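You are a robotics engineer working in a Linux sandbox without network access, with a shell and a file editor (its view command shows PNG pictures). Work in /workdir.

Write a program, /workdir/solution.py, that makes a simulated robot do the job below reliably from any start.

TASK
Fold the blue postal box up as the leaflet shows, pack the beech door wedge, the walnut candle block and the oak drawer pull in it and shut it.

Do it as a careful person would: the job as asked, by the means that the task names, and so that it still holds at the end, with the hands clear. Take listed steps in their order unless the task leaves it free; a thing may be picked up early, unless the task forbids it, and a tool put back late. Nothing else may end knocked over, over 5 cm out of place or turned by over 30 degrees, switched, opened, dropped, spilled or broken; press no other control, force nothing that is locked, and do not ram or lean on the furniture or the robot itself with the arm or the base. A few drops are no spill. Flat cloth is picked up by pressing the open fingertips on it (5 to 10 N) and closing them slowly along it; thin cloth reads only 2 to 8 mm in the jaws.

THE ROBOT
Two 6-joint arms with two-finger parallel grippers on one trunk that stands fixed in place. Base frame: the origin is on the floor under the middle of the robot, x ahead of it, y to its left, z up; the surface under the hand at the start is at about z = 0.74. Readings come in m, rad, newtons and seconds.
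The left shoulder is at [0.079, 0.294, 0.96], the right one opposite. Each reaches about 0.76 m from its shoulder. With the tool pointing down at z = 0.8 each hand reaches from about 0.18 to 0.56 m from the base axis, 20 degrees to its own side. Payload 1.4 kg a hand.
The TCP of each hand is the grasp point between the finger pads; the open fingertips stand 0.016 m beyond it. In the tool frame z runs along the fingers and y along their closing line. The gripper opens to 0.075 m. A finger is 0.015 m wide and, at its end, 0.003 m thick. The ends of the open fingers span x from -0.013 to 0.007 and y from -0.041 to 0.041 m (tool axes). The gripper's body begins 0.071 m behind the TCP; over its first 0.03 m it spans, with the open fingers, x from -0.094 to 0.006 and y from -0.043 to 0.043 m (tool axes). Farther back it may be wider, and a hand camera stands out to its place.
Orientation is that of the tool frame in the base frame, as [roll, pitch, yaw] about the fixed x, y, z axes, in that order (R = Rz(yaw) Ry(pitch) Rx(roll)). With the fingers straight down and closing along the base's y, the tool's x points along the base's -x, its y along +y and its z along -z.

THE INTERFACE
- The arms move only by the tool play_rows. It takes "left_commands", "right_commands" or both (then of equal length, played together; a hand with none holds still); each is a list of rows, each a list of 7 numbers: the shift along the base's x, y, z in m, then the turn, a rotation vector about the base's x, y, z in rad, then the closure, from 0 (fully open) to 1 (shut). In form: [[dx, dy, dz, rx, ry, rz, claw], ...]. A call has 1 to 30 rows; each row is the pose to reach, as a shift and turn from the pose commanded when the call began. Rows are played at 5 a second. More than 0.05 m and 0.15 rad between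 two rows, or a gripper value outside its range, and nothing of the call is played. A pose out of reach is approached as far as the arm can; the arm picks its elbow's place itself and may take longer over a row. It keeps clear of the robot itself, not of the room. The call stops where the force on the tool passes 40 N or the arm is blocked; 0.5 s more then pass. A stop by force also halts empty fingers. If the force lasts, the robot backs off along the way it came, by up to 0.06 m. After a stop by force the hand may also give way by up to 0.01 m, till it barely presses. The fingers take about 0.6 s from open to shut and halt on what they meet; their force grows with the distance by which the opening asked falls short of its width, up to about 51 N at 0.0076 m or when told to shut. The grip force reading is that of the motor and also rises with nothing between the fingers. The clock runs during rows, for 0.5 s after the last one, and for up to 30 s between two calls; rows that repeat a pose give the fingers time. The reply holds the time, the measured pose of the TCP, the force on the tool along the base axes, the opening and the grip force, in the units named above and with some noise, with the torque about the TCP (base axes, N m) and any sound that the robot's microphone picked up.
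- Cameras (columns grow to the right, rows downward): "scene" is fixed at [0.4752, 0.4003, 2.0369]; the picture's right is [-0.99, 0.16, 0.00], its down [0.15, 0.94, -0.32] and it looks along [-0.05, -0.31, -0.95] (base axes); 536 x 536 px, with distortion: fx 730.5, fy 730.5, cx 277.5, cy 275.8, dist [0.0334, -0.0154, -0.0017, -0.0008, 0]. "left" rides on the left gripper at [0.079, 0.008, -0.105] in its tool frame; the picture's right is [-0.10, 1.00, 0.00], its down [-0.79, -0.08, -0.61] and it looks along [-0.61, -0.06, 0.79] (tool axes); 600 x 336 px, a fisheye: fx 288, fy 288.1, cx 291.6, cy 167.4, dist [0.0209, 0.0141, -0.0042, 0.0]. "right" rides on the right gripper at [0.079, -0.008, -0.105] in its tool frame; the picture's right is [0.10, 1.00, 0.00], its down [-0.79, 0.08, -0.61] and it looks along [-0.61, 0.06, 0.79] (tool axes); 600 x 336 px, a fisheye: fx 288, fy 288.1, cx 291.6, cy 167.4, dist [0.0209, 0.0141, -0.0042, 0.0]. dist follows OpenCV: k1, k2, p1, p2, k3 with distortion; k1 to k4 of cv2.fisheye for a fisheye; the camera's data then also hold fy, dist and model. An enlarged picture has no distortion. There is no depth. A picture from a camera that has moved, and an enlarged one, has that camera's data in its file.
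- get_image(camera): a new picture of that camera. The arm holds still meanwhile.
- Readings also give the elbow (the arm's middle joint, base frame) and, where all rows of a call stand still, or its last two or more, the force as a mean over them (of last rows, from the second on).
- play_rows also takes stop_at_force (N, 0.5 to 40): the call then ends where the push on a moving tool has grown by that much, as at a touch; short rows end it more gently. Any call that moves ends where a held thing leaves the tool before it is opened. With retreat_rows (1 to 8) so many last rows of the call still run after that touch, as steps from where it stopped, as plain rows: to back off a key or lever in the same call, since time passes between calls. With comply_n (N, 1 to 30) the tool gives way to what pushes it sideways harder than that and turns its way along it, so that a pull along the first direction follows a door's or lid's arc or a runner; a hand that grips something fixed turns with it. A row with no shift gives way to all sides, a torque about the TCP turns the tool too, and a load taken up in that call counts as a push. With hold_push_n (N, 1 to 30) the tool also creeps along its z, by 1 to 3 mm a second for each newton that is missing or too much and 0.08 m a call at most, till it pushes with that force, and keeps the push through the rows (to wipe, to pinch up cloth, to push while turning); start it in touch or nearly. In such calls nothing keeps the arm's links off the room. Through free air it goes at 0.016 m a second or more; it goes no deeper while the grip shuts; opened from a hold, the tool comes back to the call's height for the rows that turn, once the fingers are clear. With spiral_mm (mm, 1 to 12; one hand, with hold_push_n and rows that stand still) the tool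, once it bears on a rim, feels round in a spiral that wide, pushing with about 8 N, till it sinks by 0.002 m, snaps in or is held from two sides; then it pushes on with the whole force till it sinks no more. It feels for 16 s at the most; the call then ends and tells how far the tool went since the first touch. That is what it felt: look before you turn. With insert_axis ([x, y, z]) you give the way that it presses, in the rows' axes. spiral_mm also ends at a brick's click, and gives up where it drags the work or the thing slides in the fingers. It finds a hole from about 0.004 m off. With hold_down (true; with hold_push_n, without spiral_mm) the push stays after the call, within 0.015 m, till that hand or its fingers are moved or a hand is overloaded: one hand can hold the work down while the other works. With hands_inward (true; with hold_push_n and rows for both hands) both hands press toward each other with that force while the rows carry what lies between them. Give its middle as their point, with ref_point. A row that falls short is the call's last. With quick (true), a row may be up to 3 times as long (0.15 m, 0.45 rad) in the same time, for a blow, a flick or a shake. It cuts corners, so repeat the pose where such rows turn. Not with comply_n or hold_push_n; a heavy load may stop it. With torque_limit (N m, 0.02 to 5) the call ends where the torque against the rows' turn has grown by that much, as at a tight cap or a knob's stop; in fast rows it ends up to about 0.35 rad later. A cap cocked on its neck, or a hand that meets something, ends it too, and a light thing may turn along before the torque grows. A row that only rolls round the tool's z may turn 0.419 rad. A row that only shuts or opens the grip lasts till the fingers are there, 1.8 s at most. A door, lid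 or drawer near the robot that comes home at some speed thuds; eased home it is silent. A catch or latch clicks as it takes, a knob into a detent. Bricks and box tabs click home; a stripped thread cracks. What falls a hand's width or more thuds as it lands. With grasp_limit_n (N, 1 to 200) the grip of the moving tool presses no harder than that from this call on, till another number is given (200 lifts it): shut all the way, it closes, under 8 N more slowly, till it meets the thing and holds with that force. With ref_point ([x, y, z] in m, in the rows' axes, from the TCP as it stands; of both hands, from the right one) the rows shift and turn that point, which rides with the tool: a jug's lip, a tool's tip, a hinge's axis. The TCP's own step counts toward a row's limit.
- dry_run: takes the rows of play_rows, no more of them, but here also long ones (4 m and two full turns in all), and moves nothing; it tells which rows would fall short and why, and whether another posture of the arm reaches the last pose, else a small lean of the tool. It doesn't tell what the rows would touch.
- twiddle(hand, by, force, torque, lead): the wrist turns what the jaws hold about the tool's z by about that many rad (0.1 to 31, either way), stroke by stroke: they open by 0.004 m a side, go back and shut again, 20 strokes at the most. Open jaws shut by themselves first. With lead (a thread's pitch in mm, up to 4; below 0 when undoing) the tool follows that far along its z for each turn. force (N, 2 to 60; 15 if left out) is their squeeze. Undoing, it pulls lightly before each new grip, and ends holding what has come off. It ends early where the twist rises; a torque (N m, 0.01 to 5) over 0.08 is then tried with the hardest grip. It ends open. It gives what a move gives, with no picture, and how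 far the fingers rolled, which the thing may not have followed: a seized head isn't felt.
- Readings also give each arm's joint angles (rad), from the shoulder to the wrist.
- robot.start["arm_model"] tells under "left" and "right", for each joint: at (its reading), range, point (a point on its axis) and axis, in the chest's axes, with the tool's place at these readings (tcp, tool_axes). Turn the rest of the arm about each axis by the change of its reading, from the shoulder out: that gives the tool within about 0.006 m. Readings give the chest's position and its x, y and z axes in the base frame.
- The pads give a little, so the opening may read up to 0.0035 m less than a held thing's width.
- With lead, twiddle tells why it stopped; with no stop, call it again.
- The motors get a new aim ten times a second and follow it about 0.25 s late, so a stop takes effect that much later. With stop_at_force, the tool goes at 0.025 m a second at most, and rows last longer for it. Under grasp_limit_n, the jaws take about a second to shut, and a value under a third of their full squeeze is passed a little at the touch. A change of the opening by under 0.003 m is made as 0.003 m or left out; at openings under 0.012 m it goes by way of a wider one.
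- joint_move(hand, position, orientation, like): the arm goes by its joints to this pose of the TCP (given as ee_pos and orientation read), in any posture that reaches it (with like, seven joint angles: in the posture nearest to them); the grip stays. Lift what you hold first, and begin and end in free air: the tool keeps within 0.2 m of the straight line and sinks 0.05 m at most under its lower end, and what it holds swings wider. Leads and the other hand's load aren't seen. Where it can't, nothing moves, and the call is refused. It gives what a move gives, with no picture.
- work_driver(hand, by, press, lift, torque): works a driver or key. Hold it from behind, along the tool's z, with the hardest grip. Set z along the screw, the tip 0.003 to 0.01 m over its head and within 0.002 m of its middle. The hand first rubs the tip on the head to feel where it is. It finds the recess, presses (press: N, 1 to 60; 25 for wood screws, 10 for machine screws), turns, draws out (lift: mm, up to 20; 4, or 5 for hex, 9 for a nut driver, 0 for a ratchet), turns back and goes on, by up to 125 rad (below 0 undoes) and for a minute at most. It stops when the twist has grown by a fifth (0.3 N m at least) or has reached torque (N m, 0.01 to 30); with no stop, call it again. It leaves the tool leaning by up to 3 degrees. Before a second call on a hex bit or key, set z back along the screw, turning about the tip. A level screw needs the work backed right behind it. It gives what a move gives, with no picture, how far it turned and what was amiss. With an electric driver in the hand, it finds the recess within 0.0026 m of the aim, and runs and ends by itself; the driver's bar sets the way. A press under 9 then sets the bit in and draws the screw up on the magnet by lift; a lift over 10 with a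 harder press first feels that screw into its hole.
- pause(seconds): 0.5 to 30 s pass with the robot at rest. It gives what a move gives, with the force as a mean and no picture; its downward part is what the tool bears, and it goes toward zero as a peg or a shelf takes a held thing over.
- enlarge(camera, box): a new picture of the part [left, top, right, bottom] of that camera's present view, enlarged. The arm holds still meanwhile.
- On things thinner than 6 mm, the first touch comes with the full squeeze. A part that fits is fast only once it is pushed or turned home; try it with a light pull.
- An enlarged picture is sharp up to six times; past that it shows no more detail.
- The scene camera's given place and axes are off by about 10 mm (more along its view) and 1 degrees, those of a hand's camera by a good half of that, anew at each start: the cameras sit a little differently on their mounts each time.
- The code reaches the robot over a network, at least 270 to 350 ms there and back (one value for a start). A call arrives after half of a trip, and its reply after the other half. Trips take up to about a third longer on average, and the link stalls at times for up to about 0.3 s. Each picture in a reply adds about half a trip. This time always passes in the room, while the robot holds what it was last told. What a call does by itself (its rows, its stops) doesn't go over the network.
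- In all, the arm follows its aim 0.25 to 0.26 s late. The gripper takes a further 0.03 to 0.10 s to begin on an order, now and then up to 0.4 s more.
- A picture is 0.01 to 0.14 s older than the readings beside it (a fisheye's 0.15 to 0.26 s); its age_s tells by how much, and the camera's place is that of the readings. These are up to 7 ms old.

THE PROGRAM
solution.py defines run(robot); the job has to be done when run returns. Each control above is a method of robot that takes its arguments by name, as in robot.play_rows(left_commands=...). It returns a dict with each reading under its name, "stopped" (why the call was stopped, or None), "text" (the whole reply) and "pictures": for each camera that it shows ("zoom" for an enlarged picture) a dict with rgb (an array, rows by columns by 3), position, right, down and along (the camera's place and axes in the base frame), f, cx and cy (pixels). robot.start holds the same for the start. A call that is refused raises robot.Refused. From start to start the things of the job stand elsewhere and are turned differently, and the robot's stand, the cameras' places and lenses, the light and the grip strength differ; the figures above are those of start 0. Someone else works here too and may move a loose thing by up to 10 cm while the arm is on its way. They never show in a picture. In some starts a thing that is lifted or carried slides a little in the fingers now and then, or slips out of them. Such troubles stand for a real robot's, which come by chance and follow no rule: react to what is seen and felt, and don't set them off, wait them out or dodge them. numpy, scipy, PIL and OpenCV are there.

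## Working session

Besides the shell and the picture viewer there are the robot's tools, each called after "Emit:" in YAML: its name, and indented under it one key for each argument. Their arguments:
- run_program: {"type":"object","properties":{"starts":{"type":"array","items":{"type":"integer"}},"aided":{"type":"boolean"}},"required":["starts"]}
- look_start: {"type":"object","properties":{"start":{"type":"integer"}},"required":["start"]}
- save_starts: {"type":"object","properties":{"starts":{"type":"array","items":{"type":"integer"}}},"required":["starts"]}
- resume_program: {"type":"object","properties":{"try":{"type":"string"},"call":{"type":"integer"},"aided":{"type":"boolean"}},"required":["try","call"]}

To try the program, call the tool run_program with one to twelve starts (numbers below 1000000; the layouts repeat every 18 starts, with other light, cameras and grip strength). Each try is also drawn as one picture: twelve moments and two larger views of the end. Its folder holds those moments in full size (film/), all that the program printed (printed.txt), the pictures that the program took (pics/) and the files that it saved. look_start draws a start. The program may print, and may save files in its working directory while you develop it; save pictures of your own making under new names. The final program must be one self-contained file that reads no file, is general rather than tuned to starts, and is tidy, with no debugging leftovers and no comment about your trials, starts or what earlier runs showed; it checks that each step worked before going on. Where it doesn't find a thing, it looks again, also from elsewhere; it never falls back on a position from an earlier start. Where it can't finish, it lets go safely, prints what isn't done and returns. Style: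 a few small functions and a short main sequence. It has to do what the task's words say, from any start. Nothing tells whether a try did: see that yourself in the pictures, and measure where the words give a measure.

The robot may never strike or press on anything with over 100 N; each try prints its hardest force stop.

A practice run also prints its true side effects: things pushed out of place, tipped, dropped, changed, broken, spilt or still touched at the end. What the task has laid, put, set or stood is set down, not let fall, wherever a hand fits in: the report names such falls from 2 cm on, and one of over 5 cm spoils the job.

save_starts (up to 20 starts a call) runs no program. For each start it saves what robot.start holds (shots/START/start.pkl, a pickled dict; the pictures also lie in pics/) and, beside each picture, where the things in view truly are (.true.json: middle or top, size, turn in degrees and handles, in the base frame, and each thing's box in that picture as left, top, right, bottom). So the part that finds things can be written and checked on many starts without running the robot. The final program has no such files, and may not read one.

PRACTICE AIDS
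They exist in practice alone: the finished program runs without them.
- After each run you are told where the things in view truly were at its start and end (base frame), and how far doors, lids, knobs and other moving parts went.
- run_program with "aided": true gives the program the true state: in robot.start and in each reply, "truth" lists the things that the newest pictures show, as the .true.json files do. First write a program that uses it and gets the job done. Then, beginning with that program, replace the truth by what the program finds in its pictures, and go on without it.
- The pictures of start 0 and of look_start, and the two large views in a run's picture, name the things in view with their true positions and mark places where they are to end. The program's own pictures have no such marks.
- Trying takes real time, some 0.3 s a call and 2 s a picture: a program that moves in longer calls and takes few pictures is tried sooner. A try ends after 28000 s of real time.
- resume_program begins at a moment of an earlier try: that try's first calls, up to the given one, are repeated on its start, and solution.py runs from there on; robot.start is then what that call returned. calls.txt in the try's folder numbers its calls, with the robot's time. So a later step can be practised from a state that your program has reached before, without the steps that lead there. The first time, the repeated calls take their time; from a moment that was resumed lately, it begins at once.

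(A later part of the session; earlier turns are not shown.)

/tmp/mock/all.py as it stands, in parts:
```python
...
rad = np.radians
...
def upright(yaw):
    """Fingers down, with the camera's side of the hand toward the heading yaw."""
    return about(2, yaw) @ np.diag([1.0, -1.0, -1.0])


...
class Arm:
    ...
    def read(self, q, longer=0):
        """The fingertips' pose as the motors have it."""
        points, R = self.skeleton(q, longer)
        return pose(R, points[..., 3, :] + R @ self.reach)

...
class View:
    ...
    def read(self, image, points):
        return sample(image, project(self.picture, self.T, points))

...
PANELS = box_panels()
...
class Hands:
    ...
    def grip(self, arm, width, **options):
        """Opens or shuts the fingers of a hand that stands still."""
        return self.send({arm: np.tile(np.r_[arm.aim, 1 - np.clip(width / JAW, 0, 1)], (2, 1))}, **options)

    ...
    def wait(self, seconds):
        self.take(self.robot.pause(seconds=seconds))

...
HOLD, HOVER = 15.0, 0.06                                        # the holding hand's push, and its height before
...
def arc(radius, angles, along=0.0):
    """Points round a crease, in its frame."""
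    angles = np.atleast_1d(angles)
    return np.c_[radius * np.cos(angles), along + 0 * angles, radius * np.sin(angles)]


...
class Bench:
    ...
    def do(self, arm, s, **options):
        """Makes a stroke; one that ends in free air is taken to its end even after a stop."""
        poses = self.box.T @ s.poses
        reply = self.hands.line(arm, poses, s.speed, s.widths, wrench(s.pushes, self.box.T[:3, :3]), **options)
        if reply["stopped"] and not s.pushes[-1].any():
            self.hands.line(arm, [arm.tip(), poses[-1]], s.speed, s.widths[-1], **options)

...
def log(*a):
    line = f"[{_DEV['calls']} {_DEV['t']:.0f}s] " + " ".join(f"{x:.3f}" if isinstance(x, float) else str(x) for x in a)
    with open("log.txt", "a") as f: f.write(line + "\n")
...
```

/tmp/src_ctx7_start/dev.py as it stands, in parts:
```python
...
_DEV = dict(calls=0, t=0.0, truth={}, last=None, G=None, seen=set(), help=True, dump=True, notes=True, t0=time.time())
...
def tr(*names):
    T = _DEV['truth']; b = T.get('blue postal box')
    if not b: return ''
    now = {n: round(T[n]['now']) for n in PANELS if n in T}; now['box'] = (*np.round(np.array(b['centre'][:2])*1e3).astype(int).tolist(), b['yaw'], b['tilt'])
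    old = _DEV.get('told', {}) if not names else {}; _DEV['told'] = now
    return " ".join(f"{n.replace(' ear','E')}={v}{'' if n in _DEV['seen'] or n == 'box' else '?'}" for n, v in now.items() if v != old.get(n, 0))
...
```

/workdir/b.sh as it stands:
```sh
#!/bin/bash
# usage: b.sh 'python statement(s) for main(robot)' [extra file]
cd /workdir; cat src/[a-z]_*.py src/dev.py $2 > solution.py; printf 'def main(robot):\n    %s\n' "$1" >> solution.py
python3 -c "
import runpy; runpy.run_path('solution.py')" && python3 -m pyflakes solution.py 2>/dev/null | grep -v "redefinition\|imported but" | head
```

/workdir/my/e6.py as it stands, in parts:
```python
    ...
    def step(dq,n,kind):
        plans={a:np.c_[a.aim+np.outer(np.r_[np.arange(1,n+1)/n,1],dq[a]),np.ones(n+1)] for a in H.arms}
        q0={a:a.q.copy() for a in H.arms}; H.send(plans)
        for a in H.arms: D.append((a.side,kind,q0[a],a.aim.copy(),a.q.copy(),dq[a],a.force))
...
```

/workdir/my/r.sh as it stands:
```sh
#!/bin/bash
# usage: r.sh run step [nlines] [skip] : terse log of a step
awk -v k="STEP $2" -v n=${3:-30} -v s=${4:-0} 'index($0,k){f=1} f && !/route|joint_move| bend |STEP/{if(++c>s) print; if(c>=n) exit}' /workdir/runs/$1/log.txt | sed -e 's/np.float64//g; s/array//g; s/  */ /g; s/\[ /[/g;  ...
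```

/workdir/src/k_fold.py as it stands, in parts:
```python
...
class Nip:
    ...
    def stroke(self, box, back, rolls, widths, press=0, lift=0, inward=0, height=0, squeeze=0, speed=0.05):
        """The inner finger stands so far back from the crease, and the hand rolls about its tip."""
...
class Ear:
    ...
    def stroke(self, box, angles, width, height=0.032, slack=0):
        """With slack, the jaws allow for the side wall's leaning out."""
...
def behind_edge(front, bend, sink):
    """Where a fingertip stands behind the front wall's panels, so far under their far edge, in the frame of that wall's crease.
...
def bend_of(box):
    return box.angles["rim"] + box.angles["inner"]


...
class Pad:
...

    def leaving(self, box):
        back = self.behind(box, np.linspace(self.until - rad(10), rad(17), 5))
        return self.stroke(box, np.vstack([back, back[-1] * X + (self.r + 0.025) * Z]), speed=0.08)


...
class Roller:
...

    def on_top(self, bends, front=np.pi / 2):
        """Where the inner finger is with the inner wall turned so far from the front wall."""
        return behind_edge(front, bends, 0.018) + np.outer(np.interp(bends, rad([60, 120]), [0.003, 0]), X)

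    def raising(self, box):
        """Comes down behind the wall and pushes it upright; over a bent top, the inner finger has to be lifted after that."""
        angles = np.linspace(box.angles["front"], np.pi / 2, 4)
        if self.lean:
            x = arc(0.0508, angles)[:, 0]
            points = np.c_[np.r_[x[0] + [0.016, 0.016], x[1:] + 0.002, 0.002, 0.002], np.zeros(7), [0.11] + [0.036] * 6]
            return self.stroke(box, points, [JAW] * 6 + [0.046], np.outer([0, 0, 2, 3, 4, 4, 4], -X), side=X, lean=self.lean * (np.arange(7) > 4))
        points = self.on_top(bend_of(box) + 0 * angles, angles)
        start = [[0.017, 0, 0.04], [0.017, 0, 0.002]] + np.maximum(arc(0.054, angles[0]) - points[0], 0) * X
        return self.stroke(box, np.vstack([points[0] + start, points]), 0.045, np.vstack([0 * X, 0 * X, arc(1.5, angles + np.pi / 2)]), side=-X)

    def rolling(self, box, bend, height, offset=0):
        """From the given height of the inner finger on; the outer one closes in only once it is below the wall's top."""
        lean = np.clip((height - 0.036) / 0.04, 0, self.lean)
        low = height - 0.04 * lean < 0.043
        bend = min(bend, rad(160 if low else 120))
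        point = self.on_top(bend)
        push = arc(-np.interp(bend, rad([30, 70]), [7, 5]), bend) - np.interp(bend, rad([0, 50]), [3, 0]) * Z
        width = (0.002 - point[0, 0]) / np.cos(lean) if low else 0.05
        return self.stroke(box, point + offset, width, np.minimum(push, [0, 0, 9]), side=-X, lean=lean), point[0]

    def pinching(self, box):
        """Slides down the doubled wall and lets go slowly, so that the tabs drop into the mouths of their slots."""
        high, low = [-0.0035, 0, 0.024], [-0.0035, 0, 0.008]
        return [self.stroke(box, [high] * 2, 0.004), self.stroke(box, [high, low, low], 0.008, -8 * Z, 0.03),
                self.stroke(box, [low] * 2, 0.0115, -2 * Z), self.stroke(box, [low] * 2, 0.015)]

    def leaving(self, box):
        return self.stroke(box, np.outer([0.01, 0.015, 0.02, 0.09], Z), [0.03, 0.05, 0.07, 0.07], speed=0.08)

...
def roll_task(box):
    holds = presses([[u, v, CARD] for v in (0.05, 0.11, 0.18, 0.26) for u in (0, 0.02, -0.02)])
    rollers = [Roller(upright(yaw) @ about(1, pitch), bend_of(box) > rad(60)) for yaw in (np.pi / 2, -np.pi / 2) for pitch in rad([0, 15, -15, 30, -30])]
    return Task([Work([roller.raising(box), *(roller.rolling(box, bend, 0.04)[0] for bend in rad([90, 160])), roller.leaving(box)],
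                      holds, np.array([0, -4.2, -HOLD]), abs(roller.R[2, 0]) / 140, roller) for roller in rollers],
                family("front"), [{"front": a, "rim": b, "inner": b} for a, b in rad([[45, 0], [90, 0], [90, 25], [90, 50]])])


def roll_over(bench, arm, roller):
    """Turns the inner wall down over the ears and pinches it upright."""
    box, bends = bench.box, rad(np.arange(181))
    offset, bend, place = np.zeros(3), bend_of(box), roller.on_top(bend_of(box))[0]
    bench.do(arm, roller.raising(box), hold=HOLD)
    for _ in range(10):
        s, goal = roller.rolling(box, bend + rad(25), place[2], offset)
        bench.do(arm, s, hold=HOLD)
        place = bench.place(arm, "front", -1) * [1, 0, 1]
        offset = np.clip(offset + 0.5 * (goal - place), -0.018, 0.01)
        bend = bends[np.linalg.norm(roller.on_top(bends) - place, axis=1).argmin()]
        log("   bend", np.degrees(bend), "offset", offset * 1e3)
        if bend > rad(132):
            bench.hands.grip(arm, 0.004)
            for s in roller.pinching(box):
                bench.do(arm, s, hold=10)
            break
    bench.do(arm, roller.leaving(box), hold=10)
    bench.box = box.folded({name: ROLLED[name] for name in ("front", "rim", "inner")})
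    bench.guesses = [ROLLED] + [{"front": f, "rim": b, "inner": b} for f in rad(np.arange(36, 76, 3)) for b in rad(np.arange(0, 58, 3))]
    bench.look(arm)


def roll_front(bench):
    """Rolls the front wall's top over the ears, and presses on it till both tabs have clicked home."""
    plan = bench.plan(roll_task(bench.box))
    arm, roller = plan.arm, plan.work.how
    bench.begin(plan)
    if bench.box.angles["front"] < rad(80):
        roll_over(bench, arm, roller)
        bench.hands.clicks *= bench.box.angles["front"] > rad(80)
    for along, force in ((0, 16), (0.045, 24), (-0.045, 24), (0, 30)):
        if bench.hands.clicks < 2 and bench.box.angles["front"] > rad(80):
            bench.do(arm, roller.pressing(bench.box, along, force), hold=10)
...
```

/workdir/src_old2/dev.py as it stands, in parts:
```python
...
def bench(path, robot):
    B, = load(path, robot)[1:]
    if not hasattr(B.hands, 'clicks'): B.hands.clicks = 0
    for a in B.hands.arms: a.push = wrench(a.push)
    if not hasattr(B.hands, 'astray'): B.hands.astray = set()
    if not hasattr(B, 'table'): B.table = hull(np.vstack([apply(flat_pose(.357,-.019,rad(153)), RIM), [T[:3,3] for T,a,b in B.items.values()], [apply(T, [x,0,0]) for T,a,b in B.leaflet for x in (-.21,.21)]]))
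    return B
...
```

```bash
cd /workdir; my/r.sh 061_start6 4 32 0 150; echo; my/r.sh 056_start0 4 32 0 150
```

```text
[218] plan ['front'] 0.016 left p[-0. -211. 87.] cam -0 lean 15 to -0
[221] look 0.49 0.1s moved 1 err -0.5 -0.0 -0.0 | 
[223] at [0 -104 93] off [0 1 2] F [7 -4 0] w44 front=85 rim=9 inner=6 box=(364, 5, 165)
[224] at [0 -83 85] off [0 10 -3] F [6 -7 3] w50 front=93 rim=20 inner=12 side+=83 fE+=116 fE-=104
[225] at [1 -75 73] off [1 6 0] F [-1 -2 8] w50 front=92 rim=44 inner=13 fE+=111 fE-=102
[226] at [1 -71 60] off [1 5 2] F [-2 1 9] w47 rim=64 inner=14 fE+=105 side-=83 fE-=105
[227] at [1 -66 54] off [1 5 9] F [0 -1 11] w37 front=91 rim=69 inner=21 side+=86 fE+=106 side-=86 fE-=106
[228] at [0 -65 51] off [0 7 16] F [2 -1 16] w34 rim=73 inner=22 side+=88 side-=88
[229] at [0 -66 48] off [0 7 21] F [1 1 21] w34 rim=70 inner=31 fE+=105
[230] at [0 -68 21] off [0 7 2] F [0 2 7] w31 rim=98 inner=48 side+=91 fE+=92 side-=90 fE-=92
[232] at [0 -78 21] off [0 0 -2] F [-8 4 -4] w9 front=90 rim=72 inner=108 side+=88 fE+=90 side-=88 fE-=90
[233] at [1 -77 18] off [1 1 7] F [1 0 17] w9 
[234] at [6 -78 3] off [6 0 -8] F [1 1 2] w12 rim=77 inner=102 side+=89 side-=89
[235] at [7 -79 3] off [7 -1 -8] F [0 1 2] w15 
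[236] at [7 -79 77] off [0 0 -1] F [1 0 -4] w18 
[238] look 0.70 1.0s moved 1 err -1.4 0.1 -0.1 bE+:+4 | 
[239] TEXT ['heard: click, click']
[239] at [-1 -74 69] off [-1 2 0] F [0 -1 -3] w3 rim=81 inner=98
[242] look 0.71 0.1s moved 1 err -1.2 0.9 -0.1 bE+:+3 | 
[242] CHECKPOINT 4 call 242 real 926 front=90 rim=81 inner=98 side+=89 bE+=88 fE+=90 side-=89 bE-=81 fE-=90 box=(364, 5, 165)
[242] plan ['wing-'] 0.012 right p[-94. 245. 60.] cam 90 lean 30 to -90
[245] look 0.83 0.1s moved 2 err -0.9 2.7 -0.1 | 
[245] NIP wing- 0 12 2 toward 0.93 far 0.33 pitch 30
[246] at [-90 240 -3] off [0 -5 -7] F [-5 0 23] w68 
[247] at [-82 241 6] off [6 -4 -8] F [-3 2 18] w57 
[248] at [-93 244 29] off [0 -1 -1] F [2 0 -4] w75 
[250] look 0.81 0.2s moved 1 err -1.2 3.0 -0.1 | 
[250] NIP wing- 0 12 2 toward 0.93 far 0.32 pitch 30
[251] at [-90 241 -3] off [0 -4 -7] F [-5 -2 21] w68 
[252] at [-84 242 6] off [5 -3 -8] F [-4 1 18] w58 box=(365, 5, 165)
[253] at [-95 242 30] off [-1 -3 0] F [0 -1 -4] w75 
[255] look 0.81 0.2s moved 1 err -0.8 2.9 -0.1 | 

[320] plan ['front'] 0.010 left p[-0. -213. 81.] cam -0 lean 0 to -180
[323] look 0.65 0.1s moved 3 err 1.6 -0.9 0.2 front:+3 | 
[325] at [2 -109 94] off [2 1 3] F [-1 -1 -2] w44 front=81 rim=11 inner=6 fE+=88
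[326] at [1 -75 83] off [1 20 -4] F [-1 -3 5] w50 front=96 rim=23 inner=13 side+=80 fE+=135 fE-=108
[327] at [1 -70 65] off [1 14 -1] F [-1 0 7] w50 front=95 rim=51 side+=79 fE+=123 side-=76 fE-=115
[328] at [1 -67 57] off [1 13 6] F [1 0 10] w42 front=93 rim=63 inner=15 side+=82 fE+=112 side-=81 fE-=117
[329] at [1 -64 55] off [1 14 14] F [0 1 13] w36 front=92 rim=67 inner=14 side+=84 fE+=114 side-=83 fE-=119
[330] at [1 -63 52] off [1 16 20] F [-3 2 17] w36 rim=68 inner=17 side-=84 fE-=120
[331] at [1 -65 44] off [1 16 20] F [1 1 15] w36 front=91 rim=80 inner=20 side+=91 fE+=110 side-=91 fE-=111
[332] at [1 -65 44] off [1 19 29] F [-1 4 20] w33 rim=81 side+=92 side-=92 fE-=110
[333] at [1 -66 43] off [1 21 35] F [-4 3 23] w33 inner=21 fE+=109
[334] at [2 -66 42] off [2 23 40] F [-3 5 26] w33 inner=22 fE-=109
[335] at [1 -67 42] off [1 25 47] F [-1 4 27] w31 rim=80 inner=24 fE+=108 fE-=108
[336] at [2 -67 40] off [2 27 53] F [1 4 28] w31 rim=79 inner=27
[337] at [2 -67 38] off [2 29 57] F [2 3 31] w31 front=90 rim=77 inner=32 fE+=106 fE-=106
[338] TEXT ['stopped in row 3 (left hand): force 40 N 
[338] at [1 -68 5] off [1 32 31] F [1 0 2] w27 rim=97 inner=62 side+=90 fE+=90 side-=90 fE-=90
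[340] at [4 -77 14] off [4 1 -7] F [-2 1 -6] w9 rim=71 inner=109 back=3 side+=89 side-=89 box=(387, 36, 158.0, 3)
[341] at [1 -78 4] off [1 0 -6] F [-2 1 11] w9 rim=76 inner=104 back=0 box=(387, 36, 158)
[342] at [2 -77 2] off [2 1 -7] F [-3 1 2] w11 inner=103 side+=88 side-=88
[343] at [2 -79 2] off [2 -1 -7] F [-2 0 3] w15 
[344] at [1 -69 62] off [-1 10 -15] F [0 4 -9] w19 back=12 box=(387, 35, 158.0, 12)
[348] look 0.42 1.1s moved 3 err 4.1 -1.2 -0.1 | back=0 side+=89 side-=89? box=(387, 37, 158)
[349] TEXT ['heard: click, click']
[349] at [-1 -73 69] off [-1 2 1] F [0 -1 -3] w2 rim=81 inner=98
[352] look 0.57 0.1s moved 2 err 2.1 -2.3 0.1 front:+4 | box=(387, 36, 158)
[352] CHECKPOINT 4 call 352 real 1118 front=90 rim=81 inner=98 side+=89 bE+=92 fE+=90 side-=89 bE-=96 fE-=90 box=(387, 36, 158)
[352] plan ['wing-'] 0.018 right p[-94. 205. 59.] cam 90 lean 15 to -90
[356] look 0.76 0.1s moved 5 err -1.0 2.1 0.1 | 
[356] NIP wing- -1 12 6 toward 0.75 far 0.34 pitch 15
[357] at [-89 205 -4] off [1 0 -7] F [-9 -1 21] w70 wing-=1 box=(388, 35, 158)
[358] at [-85 204 7] off [3 -1 -6] F [-9 -2 17] w68 wing-=27
```

```bash
cd /workdir; for s in 9 3 11 14 17 1 8 12; do echo "== $s $(grep 'CHECKPOINT 3' runs/062_start$s/log.txt | sed 's/.*real [0-9]* //; s/backE[+-]=[0-9]* //g; s/frontE/fE/g')"; my/r.sh 062_start$s 4 40 0 130 | awk '/PRINT/{exit} / at /{if(++n<=7) print} /plan/{print}' | sed 's/ box=.*//; s/ off \[[^]]*\]//'; done
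```

```text
== 9 front=29 rim=22 inner=1 side+=80 fE+=83 side-=81 fE-=84 box=(423, -150, -170.0, 0)
[269] plan ['front'] 0.014 left p[-0. -204. 94.] cam -0 lean 30 to -0
[275] at [-1 -91 93] F [3 -12 0] w45 front=83 rim=34 inner=5 back=1 fE+=88 fE-=88
[276] at [2 -76 79] F [2 -12 2] w51 front=92 rim=44 inner=8 back=0 fE+=99 fE-=100
[277] at [0 -73 69] F [3 -8 7] w51 rim=42 inner=28 fE+=98 fE-=99
[278] at [0 -73 58] F [-1 -1 10] w51 front=91 rim=38 inner=53 side+=81 fE+=97 fE-=97
[279] at [0 -74 52] F [0 1 11] w51 rim=31 inner=71 fE+=95 fE-=95
[280] at [1 -74 50] F [1 -1 11] w51 rim=32 inner=75 side+=82 fE+=94 side-=82 fE-=94
[281] at [0 -73 45] F [1 -2 10] w51 rim=33 inner=82 fE+=93
== 3 front=30 rim=17 inner=1 side+=80 fE+=91 side-=83 wing-=1? fE-=92 box=(401, -29, -178.0, 0)
[211] plan ['front'] 0.017 left p[-0. -208. 90.] cam -0 lean 15 to -0
[216] at [1 -96 91] F [7 -7 0] w44 front=83 rim=27 inner=6
[217] at [2 -77 80] F [6 -9 2] w50 front=92 rim=38 inner=11 fE+=102 fE-=107
[218] at [2 -71 67] F [5 -4 4] w50 rim=58 inner=12 side+=82 fE+=104 side-=82 fE-=105
[219] at [1 -70 59] F [0 0 10] w50 rim=55 inner=30 side+=83 fE+=105 side-=83 fE-=104
[220] at [2 -70 54] F [2 2 15] w50 rim=52 inner=40 fE+=104
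[221] at [1 -71 51] F [4 1 16] w50 rim=49 inner=47 side+=84 side-=84 fE-=103
[222] at [1 -71 49] F [3 0 17] w50 front=91 rim=44 inner=58 fE+=102 fE-=102
== 11 front=30 rim=18 inner=1 side+=83 fE+=92 side-=83 fE-=91 box=(384, -148, 163.0, 0)
[232] plan ['front'] 0.016 left p[0. -205. 93.] cam -0 lean 15 to -0
[237] at [4 -96 91] F [12 -8 -1] w45 front=82 rim=28 inner=5 back=1
[238] at [5 -76 78] F [10 -9 2] w50 front=91 rim=41 inner=10 back=0 fE+=98 fE-=98
[239] at [4 -71 63] F [5 -3 8] w50 rim=58 inner=17 fE+=99 fE-=99
[240] at [4 -71 55] F [1 -1 9] w50 rim=57 inner=34 side+=84 fE+=98 side-=84 fE-=98
[241] at [4 -74 43] F [1 2 8] w50 rim=55 inner=62 side+=85 fE+=95 side-=85 fE-=95
[242] at [3 -70 36] F [6 -3 8] w27 front=89 rim=61 inner=75 side+=86 fE+=91 side-=86 fE-=91
[244] at [2 -79 34] F [-8 7 0] w8 front=90 rim=66 inner=114 side+=88 fE+=90 side-=88 fE-=90
== 14 front=29 rim=17 inner=1 side+=84 fE+=90 side-=82 fE-=88 box=(338, -145, 170.0, 0)
[219] plan ['front'] 0.012 left p[0. -208. 90.] cam -0 lean 15 to -0
[224] at [3 -95 92] F [8 -10 0] w44 front=83 rim=28 inner=6 back=1
[225] at [4 -79 80] F [5 -7 3] w50 front=91 rim=38 inner=10 back=0 fE+=98 fE-=96
[226] at [4 -73 66] F [4 -5 5] w50 rim=57 inner=14 fE+=100 side-=83 fE-=99
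[227] at [4 -71 55] F [2 -3 9] w50 rim=59 inner=32 fE+=99 side-=84 fE-=98
[228] at [4 -72 49] F [1 2 11] w50 rim=53 inner=50 fE+=98 fE-=97
[229] at [3 -75 42] F [1 2 9] w50 rim=59 inner=63 side+=86 fE+=94 side-=86 fE-=94
[230] at [3 -70 34] F [8 -9 6] w27 rim=65 inner=75 side+=87 fE+=93 side-=87 fE-=93
== 17 front=27 rim=20 inner=1 side+=82 fE+=86 side-=82 wing-=1? fE-=89 box=(396, -152, 157.0, 0)
[246] plan ['front'] 0.013 left p[0. -209. 87.] cam -0 lean 15 to -0
[251] at [2 -96 91] F [13 -8 -1] w45 front=80 rim=32 inner=6 fE+=88
[252] at [2 -73 76] F [13 -9 1] w51 front=92 rim=46 inner=11 side+=81 fE+=98 fE-=99
[253] at [3 -71 61] F [-2 1 7] w51 front=91 rim=50 inner=31 side+=82 fE-=98
[254] at [2 -71 53] F [-2 0 8] w51 rim=47 inner=50 side+=83 fE+=97 side-=83 fE-=97
[255] at [2 -72 48] F [1 2 9] w51 rim=43 inner=63 fE+=96 fE-=96
[256] at [2 -74 43] F [0 2 8] w51 rim=45 inner=71 side+=84 fE+=94 side-=84 fE-=94
[257] at [2 -70 40] F [-1 0 2] w28 front=89 inner=89 side+=85 fE+=90 side-=85 fE-=90
== 1 front=30 rim=24 inner=1 side+=84 fE+=90 side-=82 wing-=1? fE-=93 box=(401, 5, 71.0, 0)
[251] plan ['front'] -1 
[251] plan ['floor'] 0.020 right p[-91. -0. 84.] cam 90 lean 0 to -180
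[261] plan ['front'] 0.017 right p[0. -203. 94.] cam -180 lean 15 to -180
[266] at [0 -91 90] F [8 -5 -1] w44 front=84 rim=35 inner=5 back=1
[267] at [-1 -76 76] F [8 -6 1] w50 front=91 rim=48 inner=9 back=0 fE+=98 fE-=96
[268] at [-1 -71 61] F [0 -1 8] w50 rim=61 inner=20 fE+=99 side-=84 fE-=99
[269] at [-1 -72 53] F [0 0 9] w50 inner=35 side+=85 fE+=98 side-=85 fE-=98
[270] at [-2 -76 41] F [2 1 9] w50 rim=62 inner=56 side+=86 fE+=95 side-=86 fE-=95
[271] at [0 -74 38] F [0 0 2] w24 front=90 rim=71 inner=72 side+=88 fE+=92 side-=88 fE-=92
[273] at [-1 -79 36] F [-11 4 7] w10 rim=69 inner=106 fE+=91 fE-=91
== 8 front=30 rim=17 inner=1 side+=82 fE+=83 side-=80 fE-=81 box=(445, -92, 154.0, 0)
[247] plan ['front'] 0.017 left p[-0. -208. 90.] cam -0 lean 15 to -0
[252] at [1 -96 93] F [14 -4 -2] w45 front=82 rim=27 inner=6 fE+=88 fE-=88
[253] at [1 -73 78] F [13 -5 2] w50 front=92 rim=42 inner=11 side+=81 fE+=102 fE-=100
[254] at [1 -70 66] F [-2 0 8] w51 rim=55 inner=15 side+=82 fE+=104 side-=82 fE-=104
[255] at [1 -70 57] F [-1 0 10] w51 rim=52 inner=34
[256] at [1 -69 52] F [-3 4 13] w51 rim=44 inner=52 side+=83 fE+=102 side-=83 fE-=102
[257] at [1 -71 50] F [-2 2 13] w51 front=91 rim=42 inner=59 side+=84 fE+=101 side-=84 fE-=101
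[258] at [1 -71 48] F [1 2 13] w51 inner=62 fE+=100 fE-=100
== 12 front=31 rim=12 inner=1 side+=78 fE+=83 side-=82 fE-=86 box=(447, -122, 177.0, 0)
[236] plan ['front'] 0.017 left p[-0. -208. 90.] cam -0 lean 15 to -0
[241] at [2 -98 93] F [9 -10 -2] w45 front=84 rim=20 inner=6 back=1 side+=77 fE+=88 fE-=88
[242] at [3 -75 82] F [5 -8 3] w49 front=93 rim=33 inner=12 back=0 fE+=103 fE-=110
[243] at [2 -69 69] F [8 -6 5] w49 rim=54 inner=13 side+=80 fE+=106 side-=81 fE-=108
[244] at [0 -69 62] F [0 2 10] w50 front=92 rim=55 inner=24 side+=82 fE+=107 side-=82 fE-=106
[245] at [1 -69 55] F [0 4 12] w50 rim=46 inner=44 fE+=106 fE-=105
[246] at [1 -69 53] F [0 3 15] w49 inner=46 side+=83 side-=83
[247] at [1 -69 52] F [-1 4 16] w49 rim=45 inner=51
```

```bash
cd /workdir; cp -r src /tmp/src_ctx8_start; python3 - <<'E'
import re
s=open('src/k_fold.py').read()
a=s.index('    def on_top(self, bends, front=np.pi / 2):'); b=s.index('    def raising(self, box):')
s=s[:a]+'''    def on_top(self, bends, front=np.pi / 2):
        """Where the inner finger is with the inner wall turned so far from the front wall."""
        sink = np.interp(bends, rad([115, 145]), [0.018, 0.012])
        return behind_edge(front, bends, sink) + np.outer(np.interp(bends, rad([60, 120]), [0.003, 0]), X)

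'''+s[b:]
a=s.index('    def rolling(self, box, bend, height, offset=0):'); b=s.index('    def pinching(self, box):')
s=s[:a]+'''    def rolling(self, box, front, bend, height, offset=0):
        """From the given height of the inner finger on; the outer one closes in only once it is below the wall's top."""
        point = self.on_top(bend, front)
        push = arc(-np.interp(bend, rad([30, 70]), [7, 5]), bend) - np.interp(bend, rad([0, 50]), [3, 0]) * Z + 12 * np.cos(front) * X
        width = 0.002 + 0.0508 * np.cos(front) - point[0, 0] if height < 0.043 else 0.05
        return self.stroke(box, point + offset, width, np.minimum(push, [2, 0, 9]), side=-X), point[0]

'''+s[b:]
s=s.replace("roller.rolling(box, bend, 0.04)[0] for bend in rad([90, 160])","roller.rolling(box, np.pi / 2, bend, 0.04)[0] for bend in rad([90, 160])")
a=s.index('    for _ in range(10):\n        s, goal = roller.rolling'); b=s.index('    bench.do(arm, roller.leaving(box), hold=10)')
s=s[:a]+'''    for front, step, until, count in ((90, 25, 78, 5), (80, 6, 180, 2), (82, 20, 115, 4), (88, 25, 142, 4)):
        for _ in range(count):
            s, goal = roller.rolling(box, rad(front), min(bend + rad(step), rad(until + 12)), place[2], offset)
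            bench.do(arm, s, hold=HOLD)
            place = bench.place(arm, "front", -1) * [1, 0, 1]
            offset = np.clip(offset + 0.5 * (goal - place), -0.018, 0.01)
            bend = bends[np.linalg.norm(roller.on_top(bends, rad(front)) - place, axis=1).argmin()]
            log("   BEND", front, round(np.degrees(bend)), "place", np.round(place * 1e3)[::2], "goal", np.round(goal * 1e3)[::2], "offset", np.round(offset * 1e3)[::2])
            if bend > rad(until):
                break
    if bend > rad(132):
        bench.hands.wait(2)
        bench.hands.grip(arm, 0.004)
        for s in roller.pinching(box):
            bench.do(arm, s, hold=10)
'''+s[b:]
open('src/k_fold.py','w').write(s)
E
cat > my/one.py <<'E'
def attempt(bench, step, tries=1):
    try: step(bench); return True
    except Failed as e: log('PRINT', e); return False
E
./b.sh 'auto(robot, 1)' my/one.py
```

```text
(no output)
```

Emit:
resume_program:
  try: "062_start3"
  call: 211
  aided: true

```text
start 3: the program ran to its end; ended at 508 s after 21 calls; force stops 0; side effects: none; picture: runs/063_start3/film.png
truly, at the start (base frame, m): blue postal box middle [0.441, -0.014, 0.741], turned 124.0 degrees; beech door wedge middle [0.748, 0.218, 0.754], turned 150.0 degrees; blue postal box inside top [0.44, -0.015, 0.743], turned 124.0 degrees; walnut candle block middle [0.643, 0.159, 0.754], turned 165.0 degrees; oak drawer pull middle [0.536, 0.213, 0.754], turned -47.0 degrees; blue postal box back wall middle [0.352, -0.074, 0.741], turned to -0.0 degrees (shut 90.0, open 0.0); blue postal box lid middle [0.268, -0.131, 0.741], turned to 0.0 degrees (shut 90.0, open 0.0); blue postal box right back ear middle [0.29, 0.019, 0.741], turned to 0.0 degrees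 (shut 90.0, open 0.0); blue postal box right lid wing middle [0.208, -0.048, 0.741], turned to 0.0 degrees (shut 90.0, open 0.0); blue postal box left back ear middle [0.415, -0.166, 0.741], turned to 0.0 degrees (shut 90.0, open 0.0); blue postal box left lid wing middle [0.322, -0.217, 0.741], turned to 0.0 degrees (shut 90.0, open 0.0); blue postal box lid flap middle [0.187, -0.185, 0.741], turned to 0.0 degrees (shut 90.0, open 0.0); blue postal box right side middle [0.378, 0.079, 0.741], turned to 0.0 degrees (shut 90.0, open 0.0); blue postal box left side middle [0.504, -0.107, 0.741], turned to 0.0 degrees (shut 90.0, open 0.0); blue postal box right front ear middle [0.468, 0.139, 0.741], turned to -0.0 degrees (shut 90.0, open 0.0); blue postal box front wall middle [0.53, 0.046, 0.741], turned to -0.0 degrees (shut 90.0, open 0.0)
truly, at the end (base frame, m): blue postal box middle [0.401, -0.029, 0.742], turned -178.0 degrees; beech door wedge middle [0.748, 0.218, 0.754], turned 150.0 degrees; blue postal box inside top [0.401, -0.03, 0.743], turned -178.0 degrees; walnut candle block middle [0.643, 0.159, 0.754], turned 165.0 degrees; oak drawer pull middle [0.536, 0.213, 0.754], turned -47.0 degrees; blue postal box inner wall middle [0.397, 0.08, 0.811], turned to 1.3 degrees (shut 90.0, open 0.0); blue postal box wall top middle [0.397, 0.086, 0.783], turned to 53.0 degrees (shut 90.0, open 0.0); blue postal box back wall middle [0.405, -0.136, 0.741], turned to -0.0 degrees (shut 90.0, open 0.0); blue postal box right back ear middle [0.341, -0.112, 0.772], turned to 84.8 degrees (shut 90.0, open 0.0); blue postal box front wall middle [0.397, 0.07, 0.761], turned to 48.4 degrees (shut 90.0, open 0.0); blue postal box left back ear middle [0.465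, -0.108, 0.77], turned to 82.7 degrees (shut 90.0, open 0.0); blue postal box right front ear middle [0.336, 0.047, 0.772], turned to 90.9 degrees (shut 90.0, open 0.0); blue postal box left front ear middle [0.459, 0.051, 0.77], turned to 91.6 degrees (shut 90.0, open 0.0); blue postal box lid middle [0.408, -0.238, 0.741], turned to 0.0 degrees (shut 90.0, open 0.0); blue postal box right side middle [0.31, -0.032, 0.767], turned to 79.7 degrees (shut 90.0, open 0.0); blue postal box left side middle [0.49, -0.025, 0.767], turned to 82.8 degrees (shut 90.0, open 0.0)
truly, parts that move: blue postal box back wall turns from 90 (shut) to 0 (open) degrees: -0 at the start, -0.7 to 0.9 on the way, -0 at the end; blue postal box lid turns from 90 (shut) to 0 (open) degrees: 0 at the start, -0.3 to 0.2 on the way, 0 at the end; blue postal box right back ear turns from 90 (shut) to 0 (open) degrees: 0 at the start, -0.2 to 156.6 on the way, 84.8 at the end; blue postal box right lid wing turns from 90 (shut) to 0 (open) degrees: 0 at the start, 0 to 0.2 on the way, 0.2 at the end; blue postal box left back ear turns from 90 (shut) to 0 (open) degrees: 0 at the start, -8.1 to 142.7 on the way, 82.7 at the end; blue postal box left lid wing turns from 90 (shut) to 0 (open) degrees: 0 at the start, 0 to 1 on the way, 0.9 at the end; blue postal box lid flap turns from 90 (shut) to 0 (open) degrees: 0 at the start, 0 to 0.1 on the way, 0.1 at the end; blue postal box right side turns from 90 (shut) to 0 (open) degrees: 0 at the start, 0 to 133.7 on the way, 79.7 at the end
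```

```bash
cd /workdir; cut -c1-170 runs/063_start3/log.txt | sed 's/flex \[[^]]*\] \[[^]]*\] //; s/  */ /g' | grep -v route
```

```text
[211 474s] RESUMED /workdir/runs/062_start3/ck_3.pkl
[211 474s] STEP 4 rolling the inner wall in
[211 474s] plan ['front'] 0.017 left p[ -0. -208. 90.] cam -0 lean 15 to -0 HOLD p[ -0. 110. 3.] cam 0 lean 12 to 90
[214 478s] look share 0.67 0.1s moved 1 err -0.1 -0.1 0.2 backE+:+4 | 
[216 486s] at [ 3 -97 91] off [3 1 0] F [ 6 -7 0] w44 front=81 rim=28 inner=6
[217 487s] at [ 3 -75 81] off [ 3 12 -3] F [ 5 -8 3] w50 front=92 rim=38 inner=10 frontE+=100 frontE-=105
[217 487s] BEND 90 58 place [-31. 79.] goal [-19. 81.] offset [6. 1.]
[218 489s] at [ 3 -69 66] off [ 3 10 0] F [ 1 -2 7] w50 rim=58 inner=14 side+=82 frontE+=104 frontE-=102
[218 489s] BEND 90 82 place [-38. 64.] goal [-33. 61.] offset [8. 0.]
[219 490s] at [ 2 -92 66] off [ 2 0 -1] F [-4 6 4] w50 front=69 rim=78 inner=12 frontE+=86 frontE-=92
[219 490s] BEND 80 83 place [-15. 63.] goal [-24. 64.] offset [4. 0.]
[220 491s] at [ 3 -92 66] off [ 3 -5 -1] F [ 4 -4 5] w50 front=67 rim=80 frontE+=85
[220 491s] BEND 80 83 place [-15. 63.] goal [-24. 63.] offset [-0. 1.]
[221 493s] at [ 3 -81 59] off [ 3 -3 1] F [ 4 -4 7] w50 front=77 rim=83 side+=85 frontE+=101 side-=84 frontE-=102
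[221 493s] BEND 82 99 place [-26. 56.] goal [-28. 54.] offset [-1. -0.]
[222 494s] at [ 3 -77 50] off [3 0 3] F [-1 1 10] w50 front=82 rim=92 side+=92 frontE+=107 side-=92 frontE-=108
[222 494s] BEND 82 116 place [-30. 47.] goal [-29. 45.] offset [-1. -2.]
[223 496s] at [ 2 -76 49] off [ 2 0 20] F [ 4 -3 18] w50 
[223 496s] BEND 88 112 place [-30. 46.] goal [-30. 27.] offset [ -0. -11.]
[224 497s] at [ 2 -76 49] off [ 2 -1 27] F [ 3 -2 21] w50 
[224 497s] BEND 88 113 place [-30. 46.] goal [-31. 29.] offset [ -1. -18.]
[225 499s] at [ 2 -76 48] off [ 2 0 34] F [ 5 -4 24] w50 inner=13
[225 499s] BEND 88 114 place [-31. 45.] goal [-30. 29.] offset [ -0. -18.]
[226 500s] at [ 2 -76 48] off [ 2 0 35] F [ 3 -3 26] w50 frontE-=107
[226 500s] BEND 88 114 place [-31. 45.] goal [-30. 28.] offset [ -0. -18.]
[227 502s] at [ -1 -82 96] off [-1 0 3] F [ 1 -1 -4] w70 front=48 rim=53 inner=1 frontE+=91 frontE-=92
[229 502s] LOOK share 0.65 1.3s moved 1 err -0.6 -0.7 0.1 rim:-27 inner:+23 backE+:+3 | 
[232 507s] look share 0.67 0.1s moved 1 err -0.4 -0.6 0.0 | side+=80 side-=83
[232 507s] PRINT the inner wall's tabs don't click home
[232 507s] FAILED rolling the inner wall in
```

```bash
cd /workdir; python3 - <<'E'
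import re
s=open('src/k_fold.py').read()
a=s.index('    def rolling(self, box, front, bend, height, offset=0):'); b=s.index('    def pinching(self, box):')
s=s[:a]+'''    def rolling(self, box, bend, front=np.pi / 2, offset=0, low=False):
        """The outer finger closes in only once it is low, under the wall's top."""
        point = self.on_top(bend, front)
        push = arc(-np.interp(bend, rad([30, 70]), [7, 5]), bend) - np.interp(bend, rad([0, 50]), [3, 0]) * Z
        width = 0.002 + 0.0508 * np.cos(front) - point[0, 0] if low else 0.05
        return self.stroke(box, point + offset, width, np.minimum(push, [2, 0, 9]), side=-X)

'''+s[b:]
s=s.replace("roller.rolling(box, np.pi / 2, bend, 0.04)[0] for bend in rad([90, 160])","roller.rolling(box, bend, low=True) for bend in rad([90, 160])")
a=s.index('    box, bends = bench.box, rad(np.arange(181))'); b=s.index('    if bend > rad(132):')
s=s[:a]+'''    box, bends = bench.box, rad(np.arange(181))
    def step(aim, front, offset, low=False):
        bench.do(arm, roller.rolling(box, aim, rad(front), offset, low), hold=HOLD)
        place = bench.place(arm, "front", -1) * [1, 0, 1]
        bend = bends[np.linalg.norm(roller.on_top(bends, rad(front)) - place, axis=1).argmin()]
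        log("   BEND", front, round(np.degrees(aim)), round(np.degrees(bend)), "place", np.round(place * 1e3)[::2], "goal", np.round(roller.on_top(aim, rad(front))[0] * 1e3)[::2], "offset", np.round(offset * 1e3)[::2])
        return place, bend
    offset, bend = np.zeros(3), bend_of(box)
    bench.do(arm, roller.raising(box), hold=HOLD)
    for _ in range(5):
        aim = min(bend + rad(25), rad(80))
        place, bend = step(aim, 90, offset)
        if bend > rad(68):
            break
        offset = np.clip(offset + 0.5 * (roller.on_top(aim)[0] - place), -0.018, 0.01)
    start = place[0]
    for _ in range(6):
        offset = offset + 0.004 * X
        place, bend = step(aim, 90, offset)
        if place[0] > start + 0.005:
            break
    offset = offset + (roller.on_top(aim) - roller.on_top(aim, rad(85)))[0]
    shift = (place - roller.on_top(bend, rad(85))[0]) * X
    for _ in range(12):
        aim = min(bend + rad(15 if bend < rad(115) else 25), rad(155))
        front = np.interp(aim, rad([115, 140]), [85, 88])
        place, bend = step(aim, front, offset, place[2] < 0.043)
        if bend > rad(142):
            break
        offset = np.clip(offset + 0.5 * (roller.on_top(aim, rad(front))[0] + shift * (aim < rad(120)) - place), -0.018, 0.025)
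'''+s[b:]
open('src/k_fold.py','w').write(s)
E
cat > my/last.sh <<'E'
#!/bin/bash
d=$(ls -d /workdir/runs/* | sort | tail -1); grep -Ev "route|RESUMED|STEP|joint_move" $d/log.txt | sed 's/flex \[[^]]*\] \[[^]]*\] //; s/  */ /g; s/\[ /[/g; s/ [0-9]*s\]/]/; s/frontE/fE/g; s/backE/bE/g; s/ HOLD.*//; s/share //; s/(the readings.*//' | cut -c1-${1:-150} | head -${2:-80}
E
chmod +x my/last.sh; ./b.sh 'auto(robot, 1)' my/one.py
```

```text
(no output)
```

Emit:
resume_program:
  try: "062_start3"
  call: 211
  aided: true

```text
start 3: the program ran to its end; ended at 536 s after 30 calls; force stops 0; side effects: none; picture: runs/064_start3/film.png
truly, at the start (base frame, m): blue postal box middle [0.441, -0.014, 0.741], turned 124.0 degrees; beech door wedge middle [0.748, 0.218, 0.754], turned 150.0 degrees; blue postal box inside top [0.44, -0.015, 0.743], turned 124.0 degrees; walnut candle block middle [0.643, 0.159, 0.754], turned 165.0 degrees; oak drawer pull middle [0.536, 0.213, 0.754], turned -47.0 degrees; blue postal box back wall middle [0.352, -0.074, 0.741], turned to -0.0 degrees (shut 90.0, open 0.0); blue postal box lid middle [0.268, -0.131, 0.741], turned to 0.0 degrees (shut 90.0, open 0.0); blue postal box right back ear middle [0.29, 0.019, 0.741], turned to 0.0 degrees (shut 90.0, open 0.0); blue postal box right lid wing middle [0.208, -0.048, 0.741], turned to 0.0 degrees (shut 90.0, open 0.0); blue postal box left back ear middle [0.415, -0.166, 0.741], turned to 0.0 degrees (shut 90.0, open 0.0); blue postal box left lid wing middle [0.322, -0.217, 0.741], turned to 0.0 degrees (shut 90.0, open 0.0); blue postal box lid flap middle [0.187, -0.185, 0.741], turned to 0.0 degrees (shut 90.0, open 0.0); blue postal box right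 side middle [0.378, 0.079, 0.741], turned to 0.0 degrees (shut 90.0, open 0.0); blue postal box left side middle [0.504, -0.107, 0.741], turned to 0.0 degrees (shut 90.0, open 0.0); blue postal box right front ear middle [0.468, 0.139, 0.741], turned to -0.0 degrees (shut 90.0, open 0.0); blue postal box front wall middle [0.53, 0.046, 0.741], turned to -0.0 degrees (shut 90.0, open 0.0)
truly, at the end (base frame, m): blue postal box middle [0.4, -0.028, 0.742], turned -177.0 degrees; beech door wedge middle [0.748, 0.218, 0.754], turned 150.0 degrees; blue postal box inside top [0.4, -0.03, 0.743], turned -177.0 degrees; walnut candle block middle [0.643, 0.159, 0.754], turned 165.0 degrees; oak drawer pull middle [0.536, 0.213, 0.754], turned -47.0 degrees; blue postal box wall top middle [0.396, 0.05, 0.794], turned to 70.1 degrees (shut 90.0, open 0.0); blue postal box inner wall middle [0.396, 0.045, 0.77], turned to 105.4 degrees (shut 90.0, open 0.0); blue postal box front wall middle [0.396, 0.054, 0.767], turned to 89.5 degrees (shut 90.0, open 0.0); blue postal box right front ear middle [0.338, 0.048, 0.768], turned to 89.6 degrees (shut 90.0, open 0.0); blue postal box back wall middle [0.404, -0.135, 0.742], turned to -0.0 degrees (shut 90.0, open 0.0); blue postal box right back ear middle [0.344, -0.112, 0.768], turned to 84.8 degrees (shut 90.0, open 0.0); blue postal box left back ear middle [0.462, -0.107, 0.768], turned to 82.6 degrees (shut 90.0, open 0.0); blue postal box lid middle [0.409, -0.237, 0.741], turned to 0.0 degrees (shut 90.0, open 0.0); blue postal box right side middle [0.312, -0.032, 0.767], turned to 88.3 degrees (shut 90.0, open 0.0); blue postal box left side middle [0.487, -0.024, 0.767], turned to 88.3 degrees (shut 90.0, open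 0.0); blue postal box right lid wing middle [0.307, -0.245, 0.742], turned to 0.2 degrees (shut 90.0, open 0.0)
truly, parts that move: blue postal box back wall turns from 90 (shut) to 0 (open) degrees: -0 at the start, -0 to 0.7 on the way, -0 at the end; blue postal box lid turns from 90 (shut) to 0 (open) degrees: 0 at the start, -0.1 to 0.1 on the way, 0 at the end; blue postal box right back ear turns from 90 (shut) to 0 (open) degrees: 0 at the start, 0 to 84.8 on the way, 84.8 at the end; blue postal box right lid wing turns from 90 (shut) to 0 (open) degrees: 0 at the start, 0 to 0.2 on the way, 0.2 at the end; blue postal box left back ear turns from 90 (shut) to 0 (open) degrees: 0 at the start, 0 to 82.7 on the way, 82.6 at the end; blue postal box left lid wing turns from 90 (shut) to 0 (open) degrees: 0 at the start, 0 to 1 on the way, 1 at the end; blue postal box lid flap turns from 90 (shut) to 0 (open) degrees: 0 at the start, 0 to 0 on the way, 0 at the end; blue postal box right side turns from 90 (shut) to 0 (open) degrees: 0 at the start, 0 to 91.7 on the way, 88.3 at the end
```

```bash
/workdir/my/last.sh
```

```text
[211] plan ['front'] 0.017 left p[-0. -208. 90.] cam -0 lean 15 to -0
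[214] look 0.69 0.1s moved 0 err 0.1 0.5 0.1 bE+:+4 | 
[216] at [2 -95 91] off [2 3 0] F [6 -8 1] w44 front=83 rim=27 inner=6
[217] at [3 -76 81] off [3 11 -4] F [5 -7 2] w50 front=92 rim=38 inner=10 fE+=101 fE-=106
[217] BEND 90 43 58 place [-31. 78.] goal [-19. 81.] offset [0. 0.]
[218] at [3 -71 68] off [3 9 0] F [5 -4 5] w50 rim=56 inner=12 side+=81 fE+=104 side-=82 fE-=105
[218] BEND 90 80 79 place [-36. 65.] goal [-33. 63.] offset [6. 1.]
[219] at [1 -73 68] off [1 10 0] F [-5 6 3] w50 front=90 rim=58 fE+=101 fE-=99
[219] BEND 90 80 77 place [-34. 65.] goal [-33. 63.] offset [10. 1.]
[220] at [2 -77 68] off [2 11 1] F [-4 7 4] w50 front=87 rim=61 fE+=97 fE-=94
[220] BEND 90 80 73 place [-30. 66.] goal [-33. 63.] offset [14. 1.]
[221] at [2 -74 63] off [2 11 0] F [0 0 6] w50 rim=67 inner=14 side+=83 fE+=99 side-=84 fE-=96
[221] BEND 85.000 88 90 place [-33. 61.] goal [-29. 61.] offset [8. -1.]
[222] at [2 -77 51] off [2 6 -3] F [-1 2 7] w50 front=84 rim=88 side+=89 fE+=97 side-=89 fE-=94
[222] BEND 85.000 105 111 place [-30. 48.] goal [-31. 51.] offset [7. -1.]
[223] at [2 -76 46] off [2 3 5] F [3 -1 10] w50 rim=91 inner=18 side+=91 fE+=96 side-=91 fE-=93
[223] BEND 86.320 126 117 place [-30. 43.] goal [-32. 38.] offset [4. 0.]
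[224] at [1 -77 42] off [1 4 16] F [3 2 14] w50 rim=88 inner=28 side+=92 fE+=95
[224] BEND 88.000 142 122 place [-30. 40.] goal [-29. 26.] offset [4. -2.]
[225] at [1 -73 19] off [1 1 2] F [4 -3 6] w31 front=89 rim=97 inner=54 side+=90 fE+=90 side-=90 fE-=90
[225] BEND 88.000 147 157 place [-24. 16.] goal [-27. 23.] offset [4. -9.]
[228] at [1 -79 22] off [1 -1 -5] F [-6 7 -6] w8 front=90 rim=68 inner=112 back=1 side+=89 side-=89 box=(400, -28, -177.0, 1)
[229] at [3 -80 17] off [3 -2 6] F [4 -3 16] w8 rim=69 back=0 box=(400, -28, -177.0, 0)
[230] at [4 -78 7] off [4 0 -4] F [0 0 4] w12 rim=70 inner=107
[231] at [4 -79 7] off [4 -1 -4] F [1 0 2] w15 
[232] at [1 -80 94] off [1 2 1] F [1 0 -4] w70 side+=88
[234] look 0.70 1.2s moved 3 err -1.0 -1.1 0.3 bE+:+3 | 
[235] at [-2 -75 74] off [-2 1 5] F [-1 0 -4] w5 inner=106 side-=88
[236] at [44 -73 72] off [-1 3 3] F [0 -1 -3] w5 
[237] at [-45 -76 69] off [0 -1 0] F [0 -1 -3] w5 
[238] at [-2 -75 71] off [-2 1 2] F [0 -1 -3] w5 inner=105
[241] look 0.71 0.1s moved 1 err 0.1 -0.2 0.2 bE+:+3 | 
[241] PRINT the inner wall's tabs don't click home
[241] FAILED rolling the inner wall in
```

```bash
cd /workdir; python3 - <<'E'
s=open('src/k_fold.py').read()
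a=s.index('    def rolling(self, box, bend, front=np.pi / 2, offset=0, low=False):'); b=s.index('    def leaving(self, box):\n        return self.stroke(box, np.outer([0.01')
s=s[:a]+'''    def rolling(self, box, bend, front, height, offset=0):
        """From the given height of the inner finger on; the outer one closes in only once it is below the wall's top."""
        lean = np.clip((height - 0.036) / 0.04, 0, self.lean)
        point = self.on_top(bend, front)
        push = arc(-np.interp(bend, rad([30, 70]), [7, 5]), bend) - np.interp(bend, rad([0, 50]), [3, 0]) * Z
        width = (0.002 + 0.0508 * np.cos(front) - point[0, 0]) / np.cos(lean) if height - 0.04 * lean < 0.043 else 0.05
        return self.stroke(box, point + offset, width, np.minimum(push, [2, 0, 9]), side=-X, lean=lean)

    def pinching(self, box, heights, press=0):
        return self.stroke(box, np.outer(heights, Z) - 0.0035 * X, 0, -press * Z, 0.015)

'''+s[b:]
s=s.replace("roller.rolling(box, bend, low=True) for bend in rad([90, 160])","roller.rolling(box, bend, np.pi / 2, 0.04) for bend in rad([90, 160])")
a=s.index('def roll_over(bench, arm, roller):'); b=s.index('    bench.do(arm, roller.leaving(box), hold=10)')
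s=s[:a]+'''def roll_to(bench, arm, roller, front, until, offset):
    """Bends the top in steps, each from where the finger has got to, with the front wall at a given angle; gives the last stroke."""
    bends = rad(np.arange(181))
    for _ in range(9):
        place = bench.place(arm, "front", -1) * [1, 0, 1]
        bend = bends[np.linalg.norm(roller.on_top(bends, front) - place, axis=1).argmin()]
        log("   BEND", round(np.degrees(front)), round(np.degrees(bend)), "place", np.round(place * 1e3)[::2], "offset", np.round(offset * 1e3)[::2])
        if bend > until:
            return True
        aim = min(bend + rad(15 if rad(68) < bend < rad(115) else 25), until + rad(12))
        bench.do(arm, roller.rolling(bench.box, aim, front, place[2], offset), hold=HOLD)
        offset += 0.5 * (roller.on_top(aim, front)[0] - bench.place(arm, "front", -1)) * [1, 0, 1]
        offset.clip([-0.018, 0, -0.028], [0.025, 0, 0.01], offset)
    return False


def ease_wall(bench, arm, roller, offset):
    """Draws the front wall a little off the ears, as it would jam them and the side walls."""
    start = bench.place(arm, "front", -1)[0]
    for _ in range(6):
        offset += 0.004 * X
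        bench.do(arm, roller.rolling(bench.box, rad(80), np.pi / 2, 0.06, offset), hold=HOLD)
        if bench.place(arm, "front", -1)[0] > start + 0.005:
            break
    offset -= 0.005 * X


def roll_over(bench, arm, roller):
    """Turns the inner wall down over the ears and pinches it upright."""
    box, offset = bench.box, np.zeros(3)
    bench.do(arm, roller.raising(box), hold=HOLD)
    if not roller.lean and roll_to(bench, arm, roller, np.pi / 2, rad(68), offset):
        ease_wall(bench, arm, roller, offset)
    if roll_to(bench, arm, roller, rad(85), rad(112), offset) and roll_to(bench, arm, roller, rad(88), rad(142), offset):
        bench.hands.wait(2)
        bench.hands.grip(arm, 0, grasp_limit_n=35)
        log("   grip", arm.width * 1e3, _DEV['last'][arm.side + '_grasp_force'], tr())
        bench.do(arm, roller.pinching(box, [0.024, 0.024]), hold=10)
        bench.hands.grip(arm, 0, grasp_limit_n=9)
        log("   grip", arm.width * 1e3, _DEV['last'][arm.side + '_grasp_force'], tr())
        bench.do(arm, roller.pinching(box, [0.024, 0.008, 0.008], 5), hold=10)
        bench.hands.wait(2)
        log("   grip", arm.width * 1e3, _DEV['last'][arm.side + '_grasp_force'], tr())
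        bench.hands.grip(arm, 0.016, grasp_limit_n=200)
        log("   grip", arm.width * 1e3, _DEV['last'][arm.side + '_grasp_force'], tr())
'''+s[b:]
open('src/k_fold.py','w').write(s)
s=open('src/dev.py').read()
s=s.replace("now = {n: round(T[n]['now']) for n in PANELS if n in T};","now = {n: round(T[n]['now'], 1 if n in ('rim', 'inner') and T['inner']['now'] > 95 else None) for n in PANELS if n in T and 'inner' in T or n in T and n != 'rim'};")
open('src/dev.py','w').write(s)
E
./b.sh 'auto(robot, 1)' my/one.py
```

```text
(no output)
```

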